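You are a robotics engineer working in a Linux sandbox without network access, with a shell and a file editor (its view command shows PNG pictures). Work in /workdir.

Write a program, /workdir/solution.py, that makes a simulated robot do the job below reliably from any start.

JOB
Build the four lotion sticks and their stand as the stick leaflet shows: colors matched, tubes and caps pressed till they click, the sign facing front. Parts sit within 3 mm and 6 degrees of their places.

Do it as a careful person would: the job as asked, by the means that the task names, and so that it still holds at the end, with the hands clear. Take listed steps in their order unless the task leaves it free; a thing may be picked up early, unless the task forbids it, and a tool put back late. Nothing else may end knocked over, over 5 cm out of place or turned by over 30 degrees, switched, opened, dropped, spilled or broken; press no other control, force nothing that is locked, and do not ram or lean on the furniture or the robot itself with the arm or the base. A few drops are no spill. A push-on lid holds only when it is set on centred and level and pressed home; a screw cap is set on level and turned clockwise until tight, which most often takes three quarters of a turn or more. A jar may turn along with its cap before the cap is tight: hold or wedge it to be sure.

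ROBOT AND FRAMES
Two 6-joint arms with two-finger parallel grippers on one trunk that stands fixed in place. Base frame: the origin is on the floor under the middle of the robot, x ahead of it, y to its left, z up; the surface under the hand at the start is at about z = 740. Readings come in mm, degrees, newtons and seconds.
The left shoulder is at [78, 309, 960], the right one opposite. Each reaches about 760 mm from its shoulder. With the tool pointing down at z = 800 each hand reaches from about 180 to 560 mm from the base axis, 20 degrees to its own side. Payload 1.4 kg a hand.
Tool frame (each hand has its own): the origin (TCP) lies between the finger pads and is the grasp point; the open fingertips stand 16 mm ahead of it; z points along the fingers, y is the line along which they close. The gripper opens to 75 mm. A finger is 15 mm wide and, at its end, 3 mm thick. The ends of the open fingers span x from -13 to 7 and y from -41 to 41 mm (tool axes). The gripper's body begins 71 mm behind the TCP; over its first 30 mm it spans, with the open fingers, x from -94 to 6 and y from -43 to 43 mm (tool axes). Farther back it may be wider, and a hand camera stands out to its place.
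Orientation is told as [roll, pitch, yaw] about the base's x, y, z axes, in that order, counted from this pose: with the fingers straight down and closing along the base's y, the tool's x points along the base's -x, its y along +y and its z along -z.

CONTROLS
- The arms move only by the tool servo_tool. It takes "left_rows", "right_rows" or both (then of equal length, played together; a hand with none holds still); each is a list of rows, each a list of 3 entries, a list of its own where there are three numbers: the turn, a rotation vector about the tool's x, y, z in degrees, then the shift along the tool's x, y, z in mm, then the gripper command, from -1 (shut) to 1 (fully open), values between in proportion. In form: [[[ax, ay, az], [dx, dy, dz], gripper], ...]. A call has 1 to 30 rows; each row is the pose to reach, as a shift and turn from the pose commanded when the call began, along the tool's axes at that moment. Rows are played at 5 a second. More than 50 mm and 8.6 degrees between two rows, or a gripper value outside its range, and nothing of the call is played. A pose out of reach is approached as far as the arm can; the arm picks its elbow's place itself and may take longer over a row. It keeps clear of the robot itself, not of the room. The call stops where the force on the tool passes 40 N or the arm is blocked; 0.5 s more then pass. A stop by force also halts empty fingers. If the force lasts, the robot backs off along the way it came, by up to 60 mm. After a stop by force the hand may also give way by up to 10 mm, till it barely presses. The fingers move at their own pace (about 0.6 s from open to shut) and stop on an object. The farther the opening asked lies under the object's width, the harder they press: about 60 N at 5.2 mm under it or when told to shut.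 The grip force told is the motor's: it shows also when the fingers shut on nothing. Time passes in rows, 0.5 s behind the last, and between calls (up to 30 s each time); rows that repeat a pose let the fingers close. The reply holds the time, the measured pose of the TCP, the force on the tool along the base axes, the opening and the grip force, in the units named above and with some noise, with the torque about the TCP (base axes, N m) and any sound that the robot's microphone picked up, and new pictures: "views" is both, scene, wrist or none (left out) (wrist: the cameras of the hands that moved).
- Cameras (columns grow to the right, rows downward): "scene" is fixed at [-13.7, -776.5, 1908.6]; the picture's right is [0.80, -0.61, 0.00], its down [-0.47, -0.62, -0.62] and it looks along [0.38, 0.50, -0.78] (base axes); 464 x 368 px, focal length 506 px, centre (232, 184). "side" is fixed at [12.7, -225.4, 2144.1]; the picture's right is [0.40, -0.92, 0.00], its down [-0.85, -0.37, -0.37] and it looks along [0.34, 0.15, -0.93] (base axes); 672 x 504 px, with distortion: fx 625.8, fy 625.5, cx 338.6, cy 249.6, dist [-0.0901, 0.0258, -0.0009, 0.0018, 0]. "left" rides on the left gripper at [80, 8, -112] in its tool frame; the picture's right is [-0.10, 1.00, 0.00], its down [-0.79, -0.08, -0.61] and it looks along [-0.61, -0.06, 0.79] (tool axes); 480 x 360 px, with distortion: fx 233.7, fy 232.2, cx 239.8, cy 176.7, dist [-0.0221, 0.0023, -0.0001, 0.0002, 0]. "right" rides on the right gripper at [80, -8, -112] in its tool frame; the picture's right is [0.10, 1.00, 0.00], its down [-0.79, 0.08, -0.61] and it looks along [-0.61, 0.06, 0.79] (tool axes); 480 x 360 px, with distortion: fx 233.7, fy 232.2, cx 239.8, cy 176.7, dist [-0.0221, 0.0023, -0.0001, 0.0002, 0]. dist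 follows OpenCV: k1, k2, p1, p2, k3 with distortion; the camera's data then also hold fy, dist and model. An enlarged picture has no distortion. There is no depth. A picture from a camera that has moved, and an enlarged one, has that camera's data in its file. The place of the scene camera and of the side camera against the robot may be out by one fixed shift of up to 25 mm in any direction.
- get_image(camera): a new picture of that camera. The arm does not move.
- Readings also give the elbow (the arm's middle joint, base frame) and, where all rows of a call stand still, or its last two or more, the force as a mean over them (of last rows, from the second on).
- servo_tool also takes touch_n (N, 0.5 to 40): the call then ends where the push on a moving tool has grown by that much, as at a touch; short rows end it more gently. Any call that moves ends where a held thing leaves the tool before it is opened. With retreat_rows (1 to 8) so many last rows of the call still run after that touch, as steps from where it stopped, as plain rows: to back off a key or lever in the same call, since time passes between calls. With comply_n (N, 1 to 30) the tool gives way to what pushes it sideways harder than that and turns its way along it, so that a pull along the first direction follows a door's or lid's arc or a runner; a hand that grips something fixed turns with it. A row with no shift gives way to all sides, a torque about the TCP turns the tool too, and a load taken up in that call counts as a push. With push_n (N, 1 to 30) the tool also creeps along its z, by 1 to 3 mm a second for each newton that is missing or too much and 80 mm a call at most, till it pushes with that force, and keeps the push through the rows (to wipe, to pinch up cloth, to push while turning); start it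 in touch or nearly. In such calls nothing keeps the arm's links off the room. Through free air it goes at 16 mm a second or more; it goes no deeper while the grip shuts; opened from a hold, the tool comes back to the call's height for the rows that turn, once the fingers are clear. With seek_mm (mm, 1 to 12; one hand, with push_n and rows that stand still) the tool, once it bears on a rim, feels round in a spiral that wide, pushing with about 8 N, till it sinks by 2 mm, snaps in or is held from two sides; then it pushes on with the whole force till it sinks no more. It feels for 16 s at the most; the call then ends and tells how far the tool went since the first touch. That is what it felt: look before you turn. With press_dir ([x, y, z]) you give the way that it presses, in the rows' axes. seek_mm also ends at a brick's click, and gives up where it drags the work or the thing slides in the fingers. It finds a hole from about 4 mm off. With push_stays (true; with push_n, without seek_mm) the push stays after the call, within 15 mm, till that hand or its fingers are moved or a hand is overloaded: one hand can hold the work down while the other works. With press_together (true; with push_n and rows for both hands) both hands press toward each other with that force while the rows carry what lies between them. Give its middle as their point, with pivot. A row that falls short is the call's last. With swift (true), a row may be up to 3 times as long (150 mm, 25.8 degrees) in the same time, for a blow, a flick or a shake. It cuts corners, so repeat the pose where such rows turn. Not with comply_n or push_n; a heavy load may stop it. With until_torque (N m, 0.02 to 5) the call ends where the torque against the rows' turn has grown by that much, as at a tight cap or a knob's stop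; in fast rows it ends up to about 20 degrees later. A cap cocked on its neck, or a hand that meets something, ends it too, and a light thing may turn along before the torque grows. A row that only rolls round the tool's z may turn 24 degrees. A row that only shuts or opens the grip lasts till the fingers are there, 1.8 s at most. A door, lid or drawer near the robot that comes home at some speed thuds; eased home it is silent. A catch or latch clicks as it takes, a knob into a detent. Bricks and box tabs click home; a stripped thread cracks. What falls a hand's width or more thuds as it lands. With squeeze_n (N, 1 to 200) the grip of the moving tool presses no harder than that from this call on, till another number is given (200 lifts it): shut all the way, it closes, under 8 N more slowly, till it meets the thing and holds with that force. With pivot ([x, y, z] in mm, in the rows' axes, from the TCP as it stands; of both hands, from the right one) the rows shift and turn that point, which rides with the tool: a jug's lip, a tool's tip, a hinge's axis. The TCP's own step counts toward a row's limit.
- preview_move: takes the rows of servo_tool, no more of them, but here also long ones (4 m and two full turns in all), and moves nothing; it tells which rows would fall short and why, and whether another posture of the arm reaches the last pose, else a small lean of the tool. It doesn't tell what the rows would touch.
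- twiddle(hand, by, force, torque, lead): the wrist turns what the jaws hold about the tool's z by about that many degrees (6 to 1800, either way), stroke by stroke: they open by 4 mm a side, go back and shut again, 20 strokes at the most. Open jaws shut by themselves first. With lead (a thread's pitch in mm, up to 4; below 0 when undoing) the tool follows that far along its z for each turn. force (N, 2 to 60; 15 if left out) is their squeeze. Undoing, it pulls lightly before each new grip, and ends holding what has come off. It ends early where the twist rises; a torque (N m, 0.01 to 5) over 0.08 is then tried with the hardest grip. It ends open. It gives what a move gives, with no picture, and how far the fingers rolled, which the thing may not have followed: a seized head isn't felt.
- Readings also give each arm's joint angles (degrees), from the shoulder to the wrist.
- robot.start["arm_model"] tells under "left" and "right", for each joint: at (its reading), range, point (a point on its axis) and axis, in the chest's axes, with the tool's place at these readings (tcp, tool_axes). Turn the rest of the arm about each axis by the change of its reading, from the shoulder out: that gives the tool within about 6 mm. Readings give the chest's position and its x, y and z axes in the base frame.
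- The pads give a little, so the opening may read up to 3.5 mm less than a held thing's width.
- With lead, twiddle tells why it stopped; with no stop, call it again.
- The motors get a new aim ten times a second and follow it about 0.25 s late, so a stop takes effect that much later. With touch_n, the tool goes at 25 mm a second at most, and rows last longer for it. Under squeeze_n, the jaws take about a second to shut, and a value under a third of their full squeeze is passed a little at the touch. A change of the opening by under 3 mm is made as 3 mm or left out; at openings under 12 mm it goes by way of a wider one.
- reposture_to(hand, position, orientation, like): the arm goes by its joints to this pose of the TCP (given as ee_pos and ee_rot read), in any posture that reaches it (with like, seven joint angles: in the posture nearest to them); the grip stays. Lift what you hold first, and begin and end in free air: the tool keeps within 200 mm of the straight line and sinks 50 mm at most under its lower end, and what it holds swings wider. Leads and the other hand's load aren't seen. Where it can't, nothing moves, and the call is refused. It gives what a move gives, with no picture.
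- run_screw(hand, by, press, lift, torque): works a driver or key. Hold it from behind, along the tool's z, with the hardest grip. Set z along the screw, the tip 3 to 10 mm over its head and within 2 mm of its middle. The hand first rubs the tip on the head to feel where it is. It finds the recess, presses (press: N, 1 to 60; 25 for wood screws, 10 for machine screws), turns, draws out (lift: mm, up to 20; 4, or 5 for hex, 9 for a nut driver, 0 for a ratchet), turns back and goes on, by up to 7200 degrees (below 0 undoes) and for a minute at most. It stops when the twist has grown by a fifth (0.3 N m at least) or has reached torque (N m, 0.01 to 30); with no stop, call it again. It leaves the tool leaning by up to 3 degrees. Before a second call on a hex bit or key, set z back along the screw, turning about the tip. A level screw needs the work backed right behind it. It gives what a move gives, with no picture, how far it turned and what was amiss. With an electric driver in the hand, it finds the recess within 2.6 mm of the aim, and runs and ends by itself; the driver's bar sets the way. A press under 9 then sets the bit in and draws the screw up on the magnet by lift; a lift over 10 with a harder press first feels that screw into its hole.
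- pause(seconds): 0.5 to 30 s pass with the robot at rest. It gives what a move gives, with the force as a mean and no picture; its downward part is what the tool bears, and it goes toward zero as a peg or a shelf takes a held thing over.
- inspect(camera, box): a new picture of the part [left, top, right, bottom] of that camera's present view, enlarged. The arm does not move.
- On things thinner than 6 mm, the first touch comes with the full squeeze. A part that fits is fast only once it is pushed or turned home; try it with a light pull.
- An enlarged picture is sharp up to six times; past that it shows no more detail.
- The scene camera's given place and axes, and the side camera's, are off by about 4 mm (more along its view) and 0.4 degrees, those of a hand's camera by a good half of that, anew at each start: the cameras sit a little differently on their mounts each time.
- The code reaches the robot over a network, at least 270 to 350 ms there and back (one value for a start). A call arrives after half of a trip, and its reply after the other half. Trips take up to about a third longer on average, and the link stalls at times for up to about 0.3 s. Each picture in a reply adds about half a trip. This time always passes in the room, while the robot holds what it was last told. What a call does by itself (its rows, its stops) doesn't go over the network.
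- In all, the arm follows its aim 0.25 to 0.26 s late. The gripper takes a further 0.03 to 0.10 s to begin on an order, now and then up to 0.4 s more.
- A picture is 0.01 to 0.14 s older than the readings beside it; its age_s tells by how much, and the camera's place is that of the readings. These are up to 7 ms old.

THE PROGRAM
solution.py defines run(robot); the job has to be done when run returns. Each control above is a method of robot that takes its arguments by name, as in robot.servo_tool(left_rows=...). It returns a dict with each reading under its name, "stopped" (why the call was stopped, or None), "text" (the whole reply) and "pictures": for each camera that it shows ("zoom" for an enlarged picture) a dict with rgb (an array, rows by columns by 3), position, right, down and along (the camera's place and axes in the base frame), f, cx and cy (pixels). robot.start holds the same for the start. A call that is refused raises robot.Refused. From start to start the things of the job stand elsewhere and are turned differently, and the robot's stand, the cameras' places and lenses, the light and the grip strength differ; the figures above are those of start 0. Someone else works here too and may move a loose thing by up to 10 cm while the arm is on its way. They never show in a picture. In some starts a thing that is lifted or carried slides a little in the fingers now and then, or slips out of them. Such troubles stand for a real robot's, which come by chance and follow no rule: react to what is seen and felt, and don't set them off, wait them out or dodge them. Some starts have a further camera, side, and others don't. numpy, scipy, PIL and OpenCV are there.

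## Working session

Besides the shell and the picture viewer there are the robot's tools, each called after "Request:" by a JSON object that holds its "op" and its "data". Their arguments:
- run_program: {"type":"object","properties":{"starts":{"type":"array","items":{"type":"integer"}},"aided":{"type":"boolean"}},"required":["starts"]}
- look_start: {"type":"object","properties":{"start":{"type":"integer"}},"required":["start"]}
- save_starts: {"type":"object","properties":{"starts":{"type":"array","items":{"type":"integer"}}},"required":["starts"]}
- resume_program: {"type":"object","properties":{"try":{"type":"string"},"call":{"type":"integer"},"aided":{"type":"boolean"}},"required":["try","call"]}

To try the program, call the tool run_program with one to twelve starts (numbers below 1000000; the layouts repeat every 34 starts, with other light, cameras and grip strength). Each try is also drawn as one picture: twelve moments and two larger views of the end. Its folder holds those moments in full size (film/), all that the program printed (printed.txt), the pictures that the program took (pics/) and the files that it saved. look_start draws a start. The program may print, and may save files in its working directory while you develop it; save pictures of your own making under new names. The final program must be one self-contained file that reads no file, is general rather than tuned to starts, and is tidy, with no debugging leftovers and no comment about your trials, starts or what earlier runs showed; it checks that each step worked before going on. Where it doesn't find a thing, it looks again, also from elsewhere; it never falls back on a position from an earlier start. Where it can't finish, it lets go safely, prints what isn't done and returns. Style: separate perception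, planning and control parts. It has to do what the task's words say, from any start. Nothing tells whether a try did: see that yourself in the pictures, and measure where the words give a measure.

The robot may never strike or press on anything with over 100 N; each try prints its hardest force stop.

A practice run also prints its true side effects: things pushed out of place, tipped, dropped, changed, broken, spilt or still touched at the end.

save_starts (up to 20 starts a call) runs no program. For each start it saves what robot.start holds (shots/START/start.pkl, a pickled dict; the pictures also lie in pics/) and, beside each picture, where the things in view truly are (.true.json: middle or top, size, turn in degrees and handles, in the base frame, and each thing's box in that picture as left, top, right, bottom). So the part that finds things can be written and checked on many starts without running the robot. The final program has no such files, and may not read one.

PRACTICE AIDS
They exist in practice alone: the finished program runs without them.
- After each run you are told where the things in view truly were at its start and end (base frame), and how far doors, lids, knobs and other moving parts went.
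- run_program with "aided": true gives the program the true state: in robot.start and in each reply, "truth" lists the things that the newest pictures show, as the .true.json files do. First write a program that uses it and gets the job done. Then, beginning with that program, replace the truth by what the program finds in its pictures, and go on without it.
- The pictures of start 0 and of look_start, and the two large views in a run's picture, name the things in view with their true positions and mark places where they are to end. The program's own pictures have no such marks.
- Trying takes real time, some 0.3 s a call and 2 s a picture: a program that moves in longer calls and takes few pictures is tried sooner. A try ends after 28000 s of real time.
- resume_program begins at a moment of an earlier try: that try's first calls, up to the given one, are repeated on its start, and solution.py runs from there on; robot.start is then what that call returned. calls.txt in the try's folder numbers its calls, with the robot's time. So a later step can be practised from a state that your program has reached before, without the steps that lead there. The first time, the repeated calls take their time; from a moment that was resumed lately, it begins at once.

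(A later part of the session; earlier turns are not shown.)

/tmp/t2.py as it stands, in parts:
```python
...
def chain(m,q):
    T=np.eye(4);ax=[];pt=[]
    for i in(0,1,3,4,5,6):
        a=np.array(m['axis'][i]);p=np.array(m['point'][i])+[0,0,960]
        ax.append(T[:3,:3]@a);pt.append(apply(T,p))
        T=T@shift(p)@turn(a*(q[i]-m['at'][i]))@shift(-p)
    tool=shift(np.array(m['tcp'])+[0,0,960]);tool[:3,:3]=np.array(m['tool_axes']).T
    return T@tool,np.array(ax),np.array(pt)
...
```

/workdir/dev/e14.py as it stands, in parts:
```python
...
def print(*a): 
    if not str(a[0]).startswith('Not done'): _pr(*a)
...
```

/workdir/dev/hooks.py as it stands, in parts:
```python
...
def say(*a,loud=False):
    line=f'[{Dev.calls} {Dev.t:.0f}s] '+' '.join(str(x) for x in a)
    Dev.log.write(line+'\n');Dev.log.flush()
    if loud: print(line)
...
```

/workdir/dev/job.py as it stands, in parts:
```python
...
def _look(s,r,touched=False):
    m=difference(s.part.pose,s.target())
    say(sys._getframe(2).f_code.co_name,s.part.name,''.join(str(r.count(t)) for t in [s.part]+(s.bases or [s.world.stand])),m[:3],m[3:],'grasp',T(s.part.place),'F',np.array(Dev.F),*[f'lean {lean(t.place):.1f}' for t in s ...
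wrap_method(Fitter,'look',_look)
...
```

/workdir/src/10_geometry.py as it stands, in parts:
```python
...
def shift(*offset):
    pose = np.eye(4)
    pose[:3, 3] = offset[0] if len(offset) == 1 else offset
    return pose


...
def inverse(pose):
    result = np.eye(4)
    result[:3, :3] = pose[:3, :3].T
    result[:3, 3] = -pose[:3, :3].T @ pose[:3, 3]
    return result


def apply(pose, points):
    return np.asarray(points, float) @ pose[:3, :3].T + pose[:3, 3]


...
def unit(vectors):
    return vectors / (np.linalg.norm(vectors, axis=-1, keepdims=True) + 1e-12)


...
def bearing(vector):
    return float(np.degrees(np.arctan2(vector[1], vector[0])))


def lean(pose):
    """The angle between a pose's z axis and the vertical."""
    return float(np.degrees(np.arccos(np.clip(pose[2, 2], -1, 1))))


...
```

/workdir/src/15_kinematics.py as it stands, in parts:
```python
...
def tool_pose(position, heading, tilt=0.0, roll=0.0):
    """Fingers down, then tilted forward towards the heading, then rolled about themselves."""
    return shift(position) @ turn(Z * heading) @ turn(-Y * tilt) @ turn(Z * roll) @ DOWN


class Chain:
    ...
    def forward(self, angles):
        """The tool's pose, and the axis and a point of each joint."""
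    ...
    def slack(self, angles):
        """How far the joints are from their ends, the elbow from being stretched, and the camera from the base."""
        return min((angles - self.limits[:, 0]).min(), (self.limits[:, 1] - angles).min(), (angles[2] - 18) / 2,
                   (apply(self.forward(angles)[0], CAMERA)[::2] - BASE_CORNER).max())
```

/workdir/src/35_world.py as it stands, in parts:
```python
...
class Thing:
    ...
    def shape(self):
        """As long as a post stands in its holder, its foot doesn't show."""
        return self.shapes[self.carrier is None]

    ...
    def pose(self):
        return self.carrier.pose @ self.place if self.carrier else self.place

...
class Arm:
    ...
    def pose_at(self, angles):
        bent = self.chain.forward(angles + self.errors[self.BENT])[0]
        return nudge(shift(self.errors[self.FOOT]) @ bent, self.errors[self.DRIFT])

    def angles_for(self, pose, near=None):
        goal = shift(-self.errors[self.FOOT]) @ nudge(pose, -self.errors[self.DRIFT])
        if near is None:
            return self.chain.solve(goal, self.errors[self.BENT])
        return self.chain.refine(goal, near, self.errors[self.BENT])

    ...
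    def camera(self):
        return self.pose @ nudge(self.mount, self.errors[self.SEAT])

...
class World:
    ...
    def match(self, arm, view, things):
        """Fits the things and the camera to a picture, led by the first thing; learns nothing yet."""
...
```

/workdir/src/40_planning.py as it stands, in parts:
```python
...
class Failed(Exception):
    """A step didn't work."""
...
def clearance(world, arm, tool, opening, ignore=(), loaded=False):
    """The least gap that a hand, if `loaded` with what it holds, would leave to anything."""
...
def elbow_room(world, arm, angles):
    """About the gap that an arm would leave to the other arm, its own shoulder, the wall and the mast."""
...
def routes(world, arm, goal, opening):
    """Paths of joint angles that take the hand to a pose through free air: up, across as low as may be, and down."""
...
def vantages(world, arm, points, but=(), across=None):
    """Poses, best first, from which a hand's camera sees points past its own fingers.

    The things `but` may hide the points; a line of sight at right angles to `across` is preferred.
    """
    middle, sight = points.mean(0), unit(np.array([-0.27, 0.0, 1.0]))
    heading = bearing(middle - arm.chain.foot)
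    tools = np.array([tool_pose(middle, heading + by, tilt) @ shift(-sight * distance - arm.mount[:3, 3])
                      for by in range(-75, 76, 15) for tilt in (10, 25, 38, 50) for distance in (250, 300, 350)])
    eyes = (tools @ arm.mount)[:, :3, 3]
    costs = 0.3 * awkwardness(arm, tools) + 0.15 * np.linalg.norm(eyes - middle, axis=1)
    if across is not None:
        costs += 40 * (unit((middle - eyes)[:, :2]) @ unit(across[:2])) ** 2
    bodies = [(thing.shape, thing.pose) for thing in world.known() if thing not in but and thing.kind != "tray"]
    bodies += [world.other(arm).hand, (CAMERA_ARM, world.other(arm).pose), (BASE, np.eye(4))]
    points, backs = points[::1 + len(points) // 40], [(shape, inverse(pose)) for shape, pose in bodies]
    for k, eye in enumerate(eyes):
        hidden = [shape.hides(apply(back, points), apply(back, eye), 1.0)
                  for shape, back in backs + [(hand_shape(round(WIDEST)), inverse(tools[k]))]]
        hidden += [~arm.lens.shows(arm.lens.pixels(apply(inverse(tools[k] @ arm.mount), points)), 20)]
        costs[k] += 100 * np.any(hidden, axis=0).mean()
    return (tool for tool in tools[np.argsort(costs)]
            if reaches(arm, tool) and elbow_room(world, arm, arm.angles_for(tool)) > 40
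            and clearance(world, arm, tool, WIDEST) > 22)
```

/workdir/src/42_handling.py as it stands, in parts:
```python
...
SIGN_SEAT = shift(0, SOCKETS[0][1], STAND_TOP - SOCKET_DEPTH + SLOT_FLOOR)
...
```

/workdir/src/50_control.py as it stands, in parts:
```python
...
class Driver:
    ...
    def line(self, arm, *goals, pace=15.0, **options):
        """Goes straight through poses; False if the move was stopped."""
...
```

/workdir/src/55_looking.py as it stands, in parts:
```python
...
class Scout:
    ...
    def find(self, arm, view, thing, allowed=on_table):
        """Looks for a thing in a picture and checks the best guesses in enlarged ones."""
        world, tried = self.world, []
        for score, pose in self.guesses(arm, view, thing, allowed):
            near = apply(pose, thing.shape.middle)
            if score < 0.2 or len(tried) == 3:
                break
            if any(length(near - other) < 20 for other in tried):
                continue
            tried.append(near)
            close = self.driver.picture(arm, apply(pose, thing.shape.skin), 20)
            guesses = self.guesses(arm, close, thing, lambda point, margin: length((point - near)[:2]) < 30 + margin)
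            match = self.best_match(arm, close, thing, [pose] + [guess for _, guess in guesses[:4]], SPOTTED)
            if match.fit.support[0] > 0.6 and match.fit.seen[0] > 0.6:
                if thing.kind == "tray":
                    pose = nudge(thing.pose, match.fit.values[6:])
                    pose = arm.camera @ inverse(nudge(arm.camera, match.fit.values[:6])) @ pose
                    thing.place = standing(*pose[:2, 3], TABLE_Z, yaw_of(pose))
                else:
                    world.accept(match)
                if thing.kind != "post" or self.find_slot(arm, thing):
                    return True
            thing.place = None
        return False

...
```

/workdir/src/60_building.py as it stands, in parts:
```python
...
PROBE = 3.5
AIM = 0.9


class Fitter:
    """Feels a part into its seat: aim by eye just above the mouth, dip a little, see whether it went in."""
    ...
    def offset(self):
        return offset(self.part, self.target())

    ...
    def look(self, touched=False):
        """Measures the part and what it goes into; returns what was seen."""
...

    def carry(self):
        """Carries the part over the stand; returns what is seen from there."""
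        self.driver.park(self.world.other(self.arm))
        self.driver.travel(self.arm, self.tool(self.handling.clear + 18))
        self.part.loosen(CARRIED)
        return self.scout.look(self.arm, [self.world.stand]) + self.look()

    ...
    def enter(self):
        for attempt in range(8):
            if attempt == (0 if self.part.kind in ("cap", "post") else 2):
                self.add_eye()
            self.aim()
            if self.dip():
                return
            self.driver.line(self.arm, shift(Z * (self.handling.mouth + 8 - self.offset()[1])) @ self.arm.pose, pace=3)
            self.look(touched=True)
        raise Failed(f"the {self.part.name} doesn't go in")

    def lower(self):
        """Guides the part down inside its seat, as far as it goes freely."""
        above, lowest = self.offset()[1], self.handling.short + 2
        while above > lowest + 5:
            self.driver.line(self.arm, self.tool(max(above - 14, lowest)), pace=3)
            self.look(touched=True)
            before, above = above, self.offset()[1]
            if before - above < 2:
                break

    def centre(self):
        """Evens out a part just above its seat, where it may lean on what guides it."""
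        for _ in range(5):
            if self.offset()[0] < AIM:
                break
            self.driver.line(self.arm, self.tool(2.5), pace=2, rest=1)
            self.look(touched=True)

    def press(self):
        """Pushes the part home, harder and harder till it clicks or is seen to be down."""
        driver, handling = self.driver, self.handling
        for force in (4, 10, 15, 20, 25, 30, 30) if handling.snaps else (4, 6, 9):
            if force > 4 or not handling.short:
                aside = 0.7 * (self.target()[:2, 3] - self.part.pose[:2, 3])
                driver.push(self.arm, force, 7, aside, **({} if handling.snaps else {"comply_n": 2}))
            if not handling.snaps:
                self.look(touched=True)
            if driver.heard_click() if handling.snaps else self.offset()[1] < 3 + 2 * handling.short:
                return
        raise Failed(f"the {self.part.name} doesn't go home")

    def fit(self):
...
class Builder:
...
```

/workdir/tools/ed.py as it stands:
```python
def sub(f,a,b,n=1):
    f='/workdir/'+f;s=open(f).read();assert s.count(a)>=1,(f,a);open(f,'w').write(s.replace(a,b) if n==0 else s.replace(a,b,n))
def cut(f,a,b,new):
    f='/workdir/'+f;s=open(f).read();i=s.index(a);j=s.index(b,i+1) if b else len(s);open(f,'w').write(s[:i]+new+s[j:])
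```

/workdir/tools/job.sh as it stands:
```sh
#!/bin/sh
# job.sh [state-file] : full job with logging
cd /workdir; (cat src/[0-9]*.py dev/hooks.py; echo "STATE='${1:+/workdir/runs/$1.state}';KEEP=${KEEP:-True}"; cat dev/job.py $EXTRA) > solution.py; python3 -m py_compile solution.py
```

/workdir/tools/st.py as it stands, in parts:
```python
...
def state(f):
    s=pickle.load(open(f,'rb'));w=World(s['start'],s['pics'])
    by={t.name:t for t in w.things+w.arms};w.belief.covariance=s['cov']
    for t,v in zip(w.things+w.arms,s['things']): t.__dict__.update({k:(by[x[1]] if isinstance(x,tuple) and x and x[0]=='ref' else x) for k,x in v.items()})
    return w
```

View /tmp/m.png

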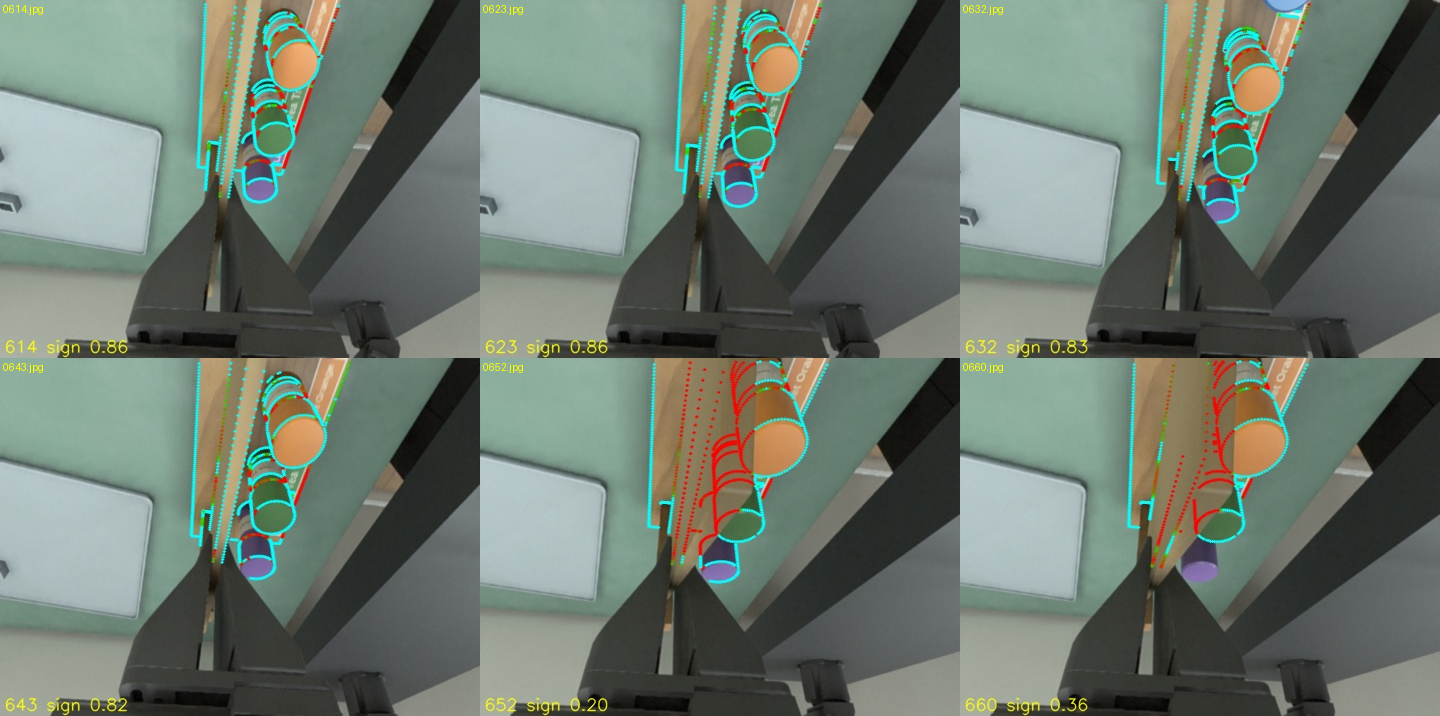

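```bash
cd /workdir && cat tools/st.py; ls runs/060_start121/*.state | xargs -n1 basename | tr '\n' ' '; grep -E '^(751|768|771) ' runs/060_start121/moves.txt; echo; for f in runs/05[1-7]_*/dev.txt runs/060_*/dev.txt; do a=$(grep -E '\] (dip) sign' $f | head -1 | awk '{print $5}'); p=$(grep -E '\] dip (first|second) post' $f | awk '{print $6}' | tr '\n' ','); c=$(grep -E '\] dip [a-z]+ cap' $f | awk '{print $6}' | sort -u | tr '\n' ','); echo -n "$(echo $f | cut -d/ -f2 | sed 's/_start/:/') $a $p $c | "; done
```

```text
"""offline: load a saved state -> world"""
import sys,pickle,numpy as np
sys.path.insert(0,'/workdir/tools')
from lib import *
g=load('99');globals().update(g);np.set_printoptions(precision=1,suppress=True,linewidth=200)
def state(f):
    s=pickle.load(open(f,'rb'));w=World(s['start'],s['pics'])
    by={t.name:t for t in w.things+w.arms};w.belief.covariance=s['cov']
    for t,v in zip(w.things+w.arms,s['things']): t.__dict__.update({k:(by[x[1]] if isinstance(x,tuple) and x and x[0]=='ref' else x) for k,x in v.items()})
    return w
blue_cap.state blue_dial.state blue_refill.state blue_tube.state first_post.state green_cap.state green_dial.state green_refill.state green_tube.state orange_cap.state orange_dial.state orange_refill.state orange_tube.state purple_cap.state purple_dial.state purple_refill.state purple_tube.state recover1074.state recover1155.state recover1234.state recover1314.state recover1395.state recover1476.state recover814.state recover897.state recover985.state recover996.state second_post.state stand.state survey.state 751 l 18 0 0 23.181 37.811 74.914 69.306 37.963 -94.998 -12.389 -3.841 102.969 73.498 86.461 -11.341 -12.507 -3.693 103.172 73.250 85.698 -11.921
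768 r 20 0 1 -17.434 70.281 23.525 82.801 75.667 -113.581 47.693 25.001 66.850 75.767 82.351 -46.182 47.339 26.362 64.545 77.532 81.583 -46.662
771 r 2 0 1 47.339 26.362 64.545 77.532 81.583 -46.662 47.710 23.749 71.345 72.865 82.112 -46.464 47.741 23.683 71.257 73.046 82.192 -46.020

051:76 321 22,22,22,22, 12,22, | 051:77 321 22,21,21,22, 12,22, | 051:78 321 22,22,22,22, 21,22, | 051:79 321 22,22,22,22,22, 22, | 051:80 221 22,22,22, 22, | 051:81 321 22,22,22, 12,22, | 052:82 321 22,22,22, 11,21,22, | 052:83 321 22,22,21,22, 11,22, | 052:84  22,22,22,22,22,22, 22, | 052:85 321 22,22,22,22, 11,21,22, | 052:86 221 22,22,22,22,22,22, 22, | 052:87 321 22,22,22, 11,21,22, | 053:84    | 054:84    | 055:102 321 22,22,22,22, 22, | 055:103 321 22,22,22,22, 22, | 055:104 221 22,22,22,22,22,22, 22, | 055:105 221 22,22,22,22,22, 22, | 055:106 221 22,22,22,22,22, 22, | 055:107 321 22,22,22,22,22,22, 22, | 056:108 221 22,22,22,22, 22, | 056:109 321 22,22,22,22, 11,21,22, | 056:110 321 22,22,22, 22, | 056:111 321 22,21,22, 12,22, | 056:112 221 22,22,22,22,22, 21,22, | 056:113 321 22,22,22, 22, | 057:114 321 22,22,22,22, 22, | 057:115 221 22,22,22,22, 22, | 057:116 321 22,22,22, 11,21,22, | 057:117 321 22,21,22, 11,21,22, | 057:118 221 22,22,22, 22, | 057:119 321 22,22,22,22, 11,21,22, | 060:120 221 22,22,22,22, 22, | 060:121 110 22,22,22, 11,21,22, | 060:136 221 22,22,22,22,22,22,22, 22, | 060:137 221 22,22,22,22,22, 22, | 060:138 221 22,21,22, 22, | 060:139 221 22,21,22, 12,22, | 
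```

```bash
cd /workdir && cat > /tmp/a.py <<'E'
import sys;sys.path.insert(0,'tools')
from st import *
import time
w=state('runs/060_start121/second_post.state');L,R=w.arms
def setq(a,q): a.angles=np.array(q);a.pose=a.pose_at(a.angles);a.reading=a.chain.forward(a.angles)[0]
setq(L,[-12.507,-3.693,103.172,73.250,85.698,-11.921]);setq(R,[47.339,26.362,64.545,77.532,81.583,-46.662]);L.opening=75;R.opening=3
sign=w.parts['sign'][0];seat=w.stand.pose@SIGN_SEAT
sign.carrier=R;sign.place=inverse(R.pose)@shift(3.8,3.4,93.9)@seat;R.held=sign
skin=sign.shape.skin
foot=lambda h:apply(shift(Z*h)@seat,skin[(skin[:,2]<3)&(abs(skin[:,0])>abs(skin[:,0]).max()-35)])
points=np.vstack([foot(50+h) for h in(-8,3,12)])
print('wall',w.wall,'L',L.pose[:3,3],'R',R.pose[:3,3],'room now',elbow_room(w,L,L.angles))
for k,tool in enumerate(vantages(w,L,points,[sign]+w.parts['post'],points.mean(0)-R.camera[:3,3])):
    t=time.time();r=next(routes(w,L,tool,75),None)
    print(k,tool[:3,3],round(bearing(-tool[:3,0])),round(180-lean(tool)),'elbow',round(elbow_room(w,L,L.angles_for(tool))),'clear',round(clearance(w,L,tool,75)),r is not None,round(time.time()-t,1))
    if k>10: break
middle, sight = points.mean(0), unit(np.array([-0.27, 0.0, 1.0]));heading = bearing(middle - L.chain.foot)
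for by in range(-75,76,15):
  s=''
  for tilt in (10,25,38,50,62):
    for d in (250,300,350):
        tool=tool_pose(middle, heading + by, tilt) @ shift(-sight * d - L.mount[:3, 3])
        q=L.angles_for(tool)
        s+='    .    ' if q is None else f'{L.chain.slack(q):3.0f}/{elbow_room(w,L,q):3.0f}/{clearance(w,L,tool,75):.0f}'.ljust(9)+' '
    s+='|'
  print(by,s)
E
python3 /tmp/a.py
```

```text
wall 440 L [290.7 348.8 998.5] R [ 332.4  -26.6 1005.2] room now 39.53281320579117
0 [ 246.9  135.9 1042.3] -65 50 elbow 46 clear 23 True 0.1
1 [ 291.5  151.4 1042.3] -80 50 elbow 61 clear 24 True 0.1
-75     .        .        .    |    .        .        .    |    .        .        .    |    .        .        .    |    .        .        .    |
-60     .        .        .    |  8/-115/-31     .        .    | 15/-72/-21   2/-34/2     .    | 17/-33/-5   3/ 13/14     .    | 15/  7/6     .        .    |
-45     .        .        .    | 17/-113/-32   6/-86/-32     .    | 30/-74/-20  18/-29/5   6/ -0/15 | 39/-35/-6  25/ 11/11  10/ 59/21 | 26/  5/9  24/ 51/26   8/ 89/30 |
-30     .        .        .    | 24/-104/-34  14/-77/-31   4/-48/3 | 41/-70/-21  31/-25/6  20/ 10/17 | 50/-32/1  44/ 13/12  29/ 61/24 | 37/  8/9  30/ 53/28  25/ 95/30 |
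-15     .        .        .    | 28/-96/-32  19/-69/-28   9/-37/1 | 45/-63/-21  38/-21/6  29/ 21/16 | 47/-26/-3  47/ 18/12  42/ 46/23 | 29/ 13/7  28/ 39/27  30/ 35/30 |
0     .        .        .    | 29/-87/-32  20/-62/-27  11/-28/1 | 46/-54/-20  41/-14/9  31/ 29/25 | 45/-18/-3  44/  6/16  45/-23/30 | 26/  1/15  24/-41/30  23/-73/30 |
15     .        .        .    | 27/-80/-33  19/-60/-24   9/-22/2 | 44/-44/-20  38/ -6/3  28/ 35/25 | 49/ -7/-3  49/ 11/30  42/-19/30 | 30/  6/21  29/-39/30  32/-63/30 |
30     .        .        .    | 23/-85/-30  13/-68/-20   3/-32/3 | 40/-35/-19  30/  1/10  19/  4/29 | 50/  3/4  44/  8/30  29/-20/30 | 41/ 30/30  35/ -6/30  30/-48/30 |
45     .        .        .    | 15/-95/-27   5/-82/-16     .    | 29/-48/-15  18/-25/12   5/-26/30 | 39/  4/15  25/-19/30  10/-65/30 | 31/ 10/30  28/-40/30   8/-90/30 |
60     .        .        .    |  6/-104/-24     .        .    | 13/-69/-7   1/-60/17     .    | 16/-27/21   2/-13/30     .    | 14/  5/30     .        .    |
75     .        .        .    |    .        .        .    |    .        .        .    |    .        .        .    |    .        .        .    |
```

```bash
cd /workdir && grep -E 'Tra:' runs/060_start121/dev.txt | head -24 | cut -c1-70 | awk '{print $1,$3,$4,$7}' | tr '\n' ';'; echo; echo tray misses:; for f in runs/05[1-9]_*/dev.txt runs/060_*/dev.txt; do n=$(grep -c -E 'find (left|right) tray True' $f); m=$(grep -c -E 'find (left|right) tray False' $f); [ $m -gt 0 ] && echo -n "$(echo $f | cut -d/ -f2 | sed 's/_start/:/') $n/$m; "; done; echo; cat > tools/lowstat.py <<'E'
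import re,glob,sys,numpy as np,collections
S=collections.defaultdict(list)
for run in sys.argv[1:]:
  for f in sorted(glob.glob(f'/workdir/runs/{run}_*/dev.txt')):
    for l in open(f):
        m=re.match(r'\[(\d+) \d+s\] (lower|centre|press|dip|aim) (?:\w+ )?(dial|tube|refill|cap|post|sign) (\d+) \[([^]]*)\] \[([^]]*)\]',l)
        if m:
            p=np.array(m[5].split(),float);r=np.array(m[6].split(),float)
            S[m[3],m[2]].append((np.hypot(*p[:2]),np.hypot(*r[:2]),m[4][0]=='0',f.split('/')[3].replace('_start',':')+'@'+m[1]))
for k,v in sorted(S.items()):
    if k[1] in('lower','centre','press'):
        print(k,len(v),'beside',[f'{x[0]:.1f} {x[3]}' for x in sorted(v,key=lambda x:-x[0])[:3]],'tilt',[f'{x[1]:.1f}' for x in sorted(v,key=lambda x:-x[1])[:5]],'unseen',sum(x[2] for x in v),[x[3] for x in v if x[2]][:4])
    else: print(k,len(v),'unseen',sum(x[2] for x in v),[x[3] for x in v if x[2]][:4])
E
python3 tools/lowstat.py 055 056 057 060
```

```text
[32 fit46 lTra:0.93 0.58;[32 fit47 lTra:0.93 0.58;[32 fit48 lTra:0.93 0.58;[32 fit49 lTra:0.93 0.58;[32 fit50 lTra:0.93 0.58;[38 fit63 lTra:0.95 0.54;[38 fit64 lTra:0.95 0.54;[38 fit65 lTra:0.95 0.54;[38 fit66 lTra:0.95 0.54;[38 fit67 lTra:0.95 0.54;[39 fit68 lTra:0.95 0.54;[43 fit70 lTra:0.95 0.53;[43 fit71 lTra:0.95 0.53;[43 fit72 lTra:0.95 0.53;[43 fit73 lTra:0.95 0.53;[43 fit74 lTra:0.95 0.53;[52 fit77 rTra:0.44 0.91;[52 fit78 rTra:0.44 0.85;[52 fit79 rTra:0.44 0.91;[52 fit80 rTra:0.44 0.85;[52 fit81 rTra:0.11 0.94;[53 fit82 rTra:0.85 0.92;[53 fit83 rTra:0.81 0.92;[53 fit84 rTra:0.81 0.91;
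tray misses:
060:121 1/4; 
('cap', 'aim') 206 unseen 0 []
('cap', 'dip') 143 unseen 0 []
('cap', 'lower') 19 beside ['0.9 055:106@473', '0.7 060:139@603', '0.6 057:117@668'] tilt ['0.6', '0.6', '0.4', '0.3', '0.3'] unseen 0 []
('dial', 'aim') 191 unseen 0 []
('dial', 'dip') 109 unseen 0 []
('dial', 'press') 96 beside ['1.5 057:114@164', '1.3 055:105@136', '1.2 056:108@93'] tilt ['2.7', '2.6', '2.5', '2.4', '2.3'] unseen 1 ['060:121@171']
('post', 'aim') 216 unseen 0 []
('post', 'dip') 98 unseen 0 []
('post', 'lower') 72 beside ['11.9 055:102@679', '1.1 057:116@787', '1.0 055:105@822'] tilt ['8.7', '0.4', '0.4', '0.4', '0.4'] unseen 0 []
('post', 'press') 72 beside ['19.9 056:112@726', '7.1 056:113@655', '3.1 056:108@690'] tilt ['13.6', '5.4', '3.2', '1.5', '1.4'] unseen 0 []
('refill', 'aim') 200 unseen 0 []
('refill', 'dip') 116 unseen 0 []
('refill', 'lower') 192 beside ['1.7 060:137@346', '1.7 056:111@417', '1.7 055:105@409'] tilt ['2.5', '1.3', '1.3', '1.2', '1.2'] unseen 19 ['055:102@461', '055:106@369', '055:106@398', '055:106@429']
('refill', 'press') 96 beside ['1.6 057:114@362', '1.4 055:103@394', '1.4 060:120@436'] tilt ['1.7', '1.7', '1.6', '1.5', '1.4'] unseen 15 ['055:102@462', '055:106@341', '055:106@370', '055:106@399']
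('sign', 'aim') 51 unseen 0 []
('sign', 'centre') 21 beside ['3.9 060:121@785', '3.2 060:121@789', '2.7 060:121@787'] tilt ['0.9', '0.8', '0.5', '0.4', '0.4'] unseen 4 ['060:121@785', '060:121@787', '060:121@789', '060:121@791']
('sign', 'dip') 29 unseen 0 []
('sign', 'lower') 74 beside ['8.6 060:121@781', '6.8 060:121@783', '1.7 055:104@848'] tilt ['7.9', '4.0', '0.6', '0.5', '0.5'] unseen 0 []
('sign', 'press') 24 beside ['3.2 055:105@884', '2.7 060:139@908', '2.4 060:121@793'] tilt ['0.9', '0.3', '0.3', '0.2', '0.2'] unseen 1 ['060:121@793']
('tube', 'aim') 213 unseen 0 []
('tube', 'dip') 111 unseen 0 []
```

```bash
cd /workdir && python3 - <<'E'
import sys;sys.path.insert(0,'tools')
from ed import *
sub('src/40_planning.py','''                      for by in range(-75, 76, 15) for tilt in (10, 25, 38, 50) for distance in (250, 300, 350)])
''','''                      for by in range(-75, 76, 15) for tilt in (10, 25, 38, 50, 60) for distance in (250, 300, 350, 400)])
''')
sub('src/55_looking.py','''            if match.fit.support[0] > 0.6 and match.fit.seen[0] > 0.6:
''','''            support, seen = match.fit.support[0], match.fit.seen[0]
            if min(support, seen) > 0.6 or (thing.kind == "tray" and support > 0.85 and seen > 0.45):
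''')
sub('src/60_building.py','''    def carry(self):
''','''    def watch(self):
        """Looks again as the part goes down; one that goes askew has caught on its seat and mustn't be let go."""
        seen = self.look(touched=True)
        if self.offset()[0] > ASKEW or (self.part.kind == "sign" and self.part not in seen):
            raise Failed(f"the {self.part.name} has caught on its seat")

    def carry(self):
''')
sub('src/60_building.py','''AIM = 0.9
''','''AIM = 0.9
ASKEW = 6.0
''')
sub('src/60_building.py','''            if attempt == (0 if self.part.kind in ("cap", "post") else 2):
''','''            if len(self.eyes) == 1 and (attempt >= 2 or self.part.kind in ("cap", "post", "sign")):
''')
sub('src/60_building.py','''            self.driver.line(self.arm, self.tool(max(above - 14, lowest)), pace=3)
            self.look(touched=True)
''','''            self.driver.line(self.arm, self.tool(max(above - 14, lowest)), pace=3)
            self.watch()
''')
sub('src/60_building.py','''            self.driver.line(self.arm, self.tool(2.5), pace=2, rest=1)
            self.look(touched=True)
''','''            self.driver.line(self.arm, self.tool(2.5), pace=2, rest=1)
            self.watch()
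''')
sub('src/60_building.py','''            if not handling.snaps:
                self.look(touched=True)
''','''            if not handling.snaps:
                self.watch()
''')
sub('dev/job.py','''say(sys._getframe(2).f_code.co_name,''','''say(sys._getframe(2+(sys._getframe(2).f_code.co_name=='watch')).f_code.co_name,''')
E
python3 /tmp/a.py | head -8; grep -h 'SAVED second_post' runs/060_start121/dev.txt; KEEP=False tools/job.sh 060_start121/second_post
```

```text
wall 440 L [290.7 348.8 998.5] R [ 332.4  -26.6 1005.2] room now 39.53281320579117
0 [ 246.9  135.9 1042.3] -65 50 elbow 46 clear 23 True 0.1
1 [ 243.7  143.  1106.9] -65 38 elbow 60 clear 30 True 0.1
2 [ 291.5  151.4 1042.3] -80 50 elbow 61 clear 24 True 0.1
3 [ 228.1  177.2 1063.3] -65 50 elbow 73 clear 30 True 0.1
4 [ 288.   171.9 1008.9] -80 60 elbow 94 clear 30 True 0.1
5 [ 340.5  175.6 1008.9] -95 60 elbow 92 clear 30 True 0.1
6 [ 284.   196.1 1063.3] -80 50 elbow 74 clear 30 True 0.1
[704 1052s] SAVED second_post after call 704
[749 1120s] SAVED second_post after call 749
```

```bash
cd /workdir && cat > dev/x_blind.py <<'E'
_eye=Fitter.add_eye;_rec=Builder.recover;BLIND=[True]
def add_eye(s):
    if not BLIND[0]: _eye(s)
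def rec(s): BLIND[0]=False;_rec(s)
Fitter.add_eye=add_eye;Builder.recover=rec
E
EXTRA=dev/x_blind.py KEEP=False tools/job.sh 060_start121/second_post
```

```text
(no output)
```

Request:
{"op": "resume_program", "data": {"try": "060_start121", "call": 749}}

```text
start 121: the program ran to its end; ended at 1266 s after 77 calls; force stops 0; side effects: none; picture: runs/061_start121/film.png
truly, at the start (base frame, mm): counter stand middle [558.0, -135.0, 755.0], turned -94.0 degrees; purple twist dial middle [465.0, 176.0, 772.0], turned -99.0 degrees; purple balm refill middle [535.0, -567.0, 774.0], turned -76.0 degrees; green twist dial middle [487.0, 306.0, 772.0], turned -99.0 degrees; green balm refill middle [503.0, -439.0, 774.0], turned -76.0 degrees; orange twist dial middle [454.0, 111.0, 772.0], turned -99.0 degrees; orange balm refill middle [519.0, -503.0, 774.0], turned -76.0 degrees; blue twist dial middle [476.0, 241.0, 772.0], turned -99.0 degrees; blue balm refill middle [486.0, -375.0, 774.0], turned -76.0 degrees; slotted post middle [646.0, 230.0, 820.0], turned -99.0 degrees; slotted post middle [630.0, 131.0, 820.0], turned -99.0 degrees; wooden sign middle [603.0, -448.0, 775.0], turned -76.0 degrees; purple tube middle [550.0, 229.0, 771.0], turned -99.0 degrees; purple cap middle [414.0, -393.0, 760.0], turned -76.0 degrees; green tube middle [528.0, 99.0, 771.0], turned -99.0 degrees; green cap middle [446.0, -521.0, 760.0], turned -76.0 degrees
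truly, at the end (base frame, mm): counter stand middle [297.0, -24.0, 755.0], turned -89.0 degrees; purple twist dial middle [284.0, 64.0, 790.0], turned -128.0 degrees; purple balm refill middle [285.0, 63.0, 817.0], turned 16.0 degrees; green twist dial middle [285.0, 5.0, 790.0], turned -161.0 degrees; green balm refill middle [285.0, 5.0, 817.0], turned 1.0 degrees; orange twist dial middle [286.0, -53.0, 790.0], turned -128.0 degrees; orange balm refill middle [286.0, -52.0, 817.0], turned 1.0 degrees; blue twist dial middle [287.0, -111.0, 790.0], turned -144.0 degrees; blue balm refill middle [287.0, -111.0, 817.0], turned -12.0 degrees; slotted post middle [331.0, 77.0, 826.0], turned -89.0 degrees; slotted post middle [333.0, -123.0, 826.0], turned 91.0 degrees; wooden sign middle [333.0, -23.0, 881.0], turned -89.0 degrees; purple tube middle [284.0, 64.0, 807.0], turned 171.0 degrees; purple cap middle [284.0, 64.0, 838.0], turned 1.0 degrees; green tube middle [285.0, 5.0, 807.0], turned 172.0 degrees; green cap middle [285.0, 5.0, 838.0], turned 0.0 degrees
the sign has caught on its seat
All parts are in place.
826 calls 1266s cpu 47
```

```bash
cd /workdir && grep -v ' fit' runs/061_start121/dev.txt | awk '/dip sign/{p=1} p{print}' | sed -E 's/ +/ /g' | cut -c1-150 | grep -v '\] [LR] n=' | head -40
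```

```text
[780 1177s] dip sign 110 [-0.5 0.2 45.2] [-0.1 -0.4 -0. ] grasp [ 8. -0.2 59.1] F [1.5 2.5 1.2] lean 0.1 lean 0.0
[782 1180s] lower sign 110 [ 0.6 -6.4 33.5] [-4.2 -0.4 -0.3] grasp [10.8 -0.1 57.5] F [-3.5 -2.8 -0.3] lean 0.1 lean 0.0
[782 1180s] TROUBLE the sign has caught on its seat ['place', 'g', 'assemble', 'fit', 'lower', 'watch']
[784 1184s] SAVED recover784 after call 784
[784 1184s] ===== sign right tilt 17 headings 91 91
[784 1184s] held [12.8 -0.1 57.2] [0. 0. 0.] 3.0
[788 1187s] carry sign 110 [-1.8 -0.3 92.3] [-0.4 0.3 0.3] grasp [12.7 -0.1 57.1] F [3. 2.7 1. ] lean 0.0 lean 0.0
[793 1194s] add_eye sign 321 [-1.2 -9.4 94.2] [-2. 0.3 0.3] grasp [20.8 -0.1 53.3] F [1.1 0.8 1.4] lean 0.1 lean 0.0
[796 1201s] come sign 321 [ 1.4 -0.3 81.7] [ 0.1 -0.1 0.3] grasp [20.7 -0.2 53.4] F [0.4 1.5 1.5] lean 0.1 lean 0.0
[800 1209s] aim sign 321 [-1.8 0.4 52.3] [ 0.1 0.1 -0.4] grasp [20.7 -0.2 53.5] F [ 3.1 4. -0.1] lean 0.1 lean 0.0
[803 1215s] aim sign 321 [-0.2 0.4 54.8] [-0.2 -0. -0.1] grasp [20.6 -0.2 53.5] F [1.1 1.1 0.7] lean 0.1 lean 0.0
[806 1222s] dip sign 321 [-0.4 0.4 45.4] [-0.3 0. -0. ] grasp [20.5 -0.2 53.4] F [0.8 1.8 0.4] lean 0.5 lean 0.4
[809 1227s] lower sign 321 [ 0.7 -0.2 30. ] [ 0.1 -0.1 0.1] grasp [20.5 -0.3 53.5] F [2.3 1.9 0.6] lean 0.4 lean 0.4
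[812 1233s] lower sign 321 [ 1.2 0.5 19. ] [ 0.2 -0.2 0.1] grasp [20. -0.3 53.2] F [ 0.6 -0.9 0.3] lean 0.4 lean 0.5
[815 1239s] lower sign 321 [ 0.2 -0.1 4.8] [ 0.3 -0.3 0.1] grasp [19.8 -0.4 53.2] F [-0.3 -0.5 0.9] lean 0.4 lean 0.6
[818 1247s] press sign 321 [ 1.9 1.2 -0.6] [ 0.1 -0.4 0. ] grasp [20. -0.4 53.2] F [-2.6 -2.4 3. ] lean 1.2 lean 1.1
[822 1257s] PLACED True sign on stand [ -0.3 35.9 110.5] lean 0.5 yaw -0.2 lands 3 dips 2 cpu 47
[822 1257s] SAVED sign after call 822
[826 1266s] END
```

```bash
cd /workdir && sed -i 's/^ASKEW = 6.0/ASKEW = 5.0/' src/60_building.py && cp -r src bak/src_061 && KEEP=False tools/job.sh
```

```text
(no output)
```

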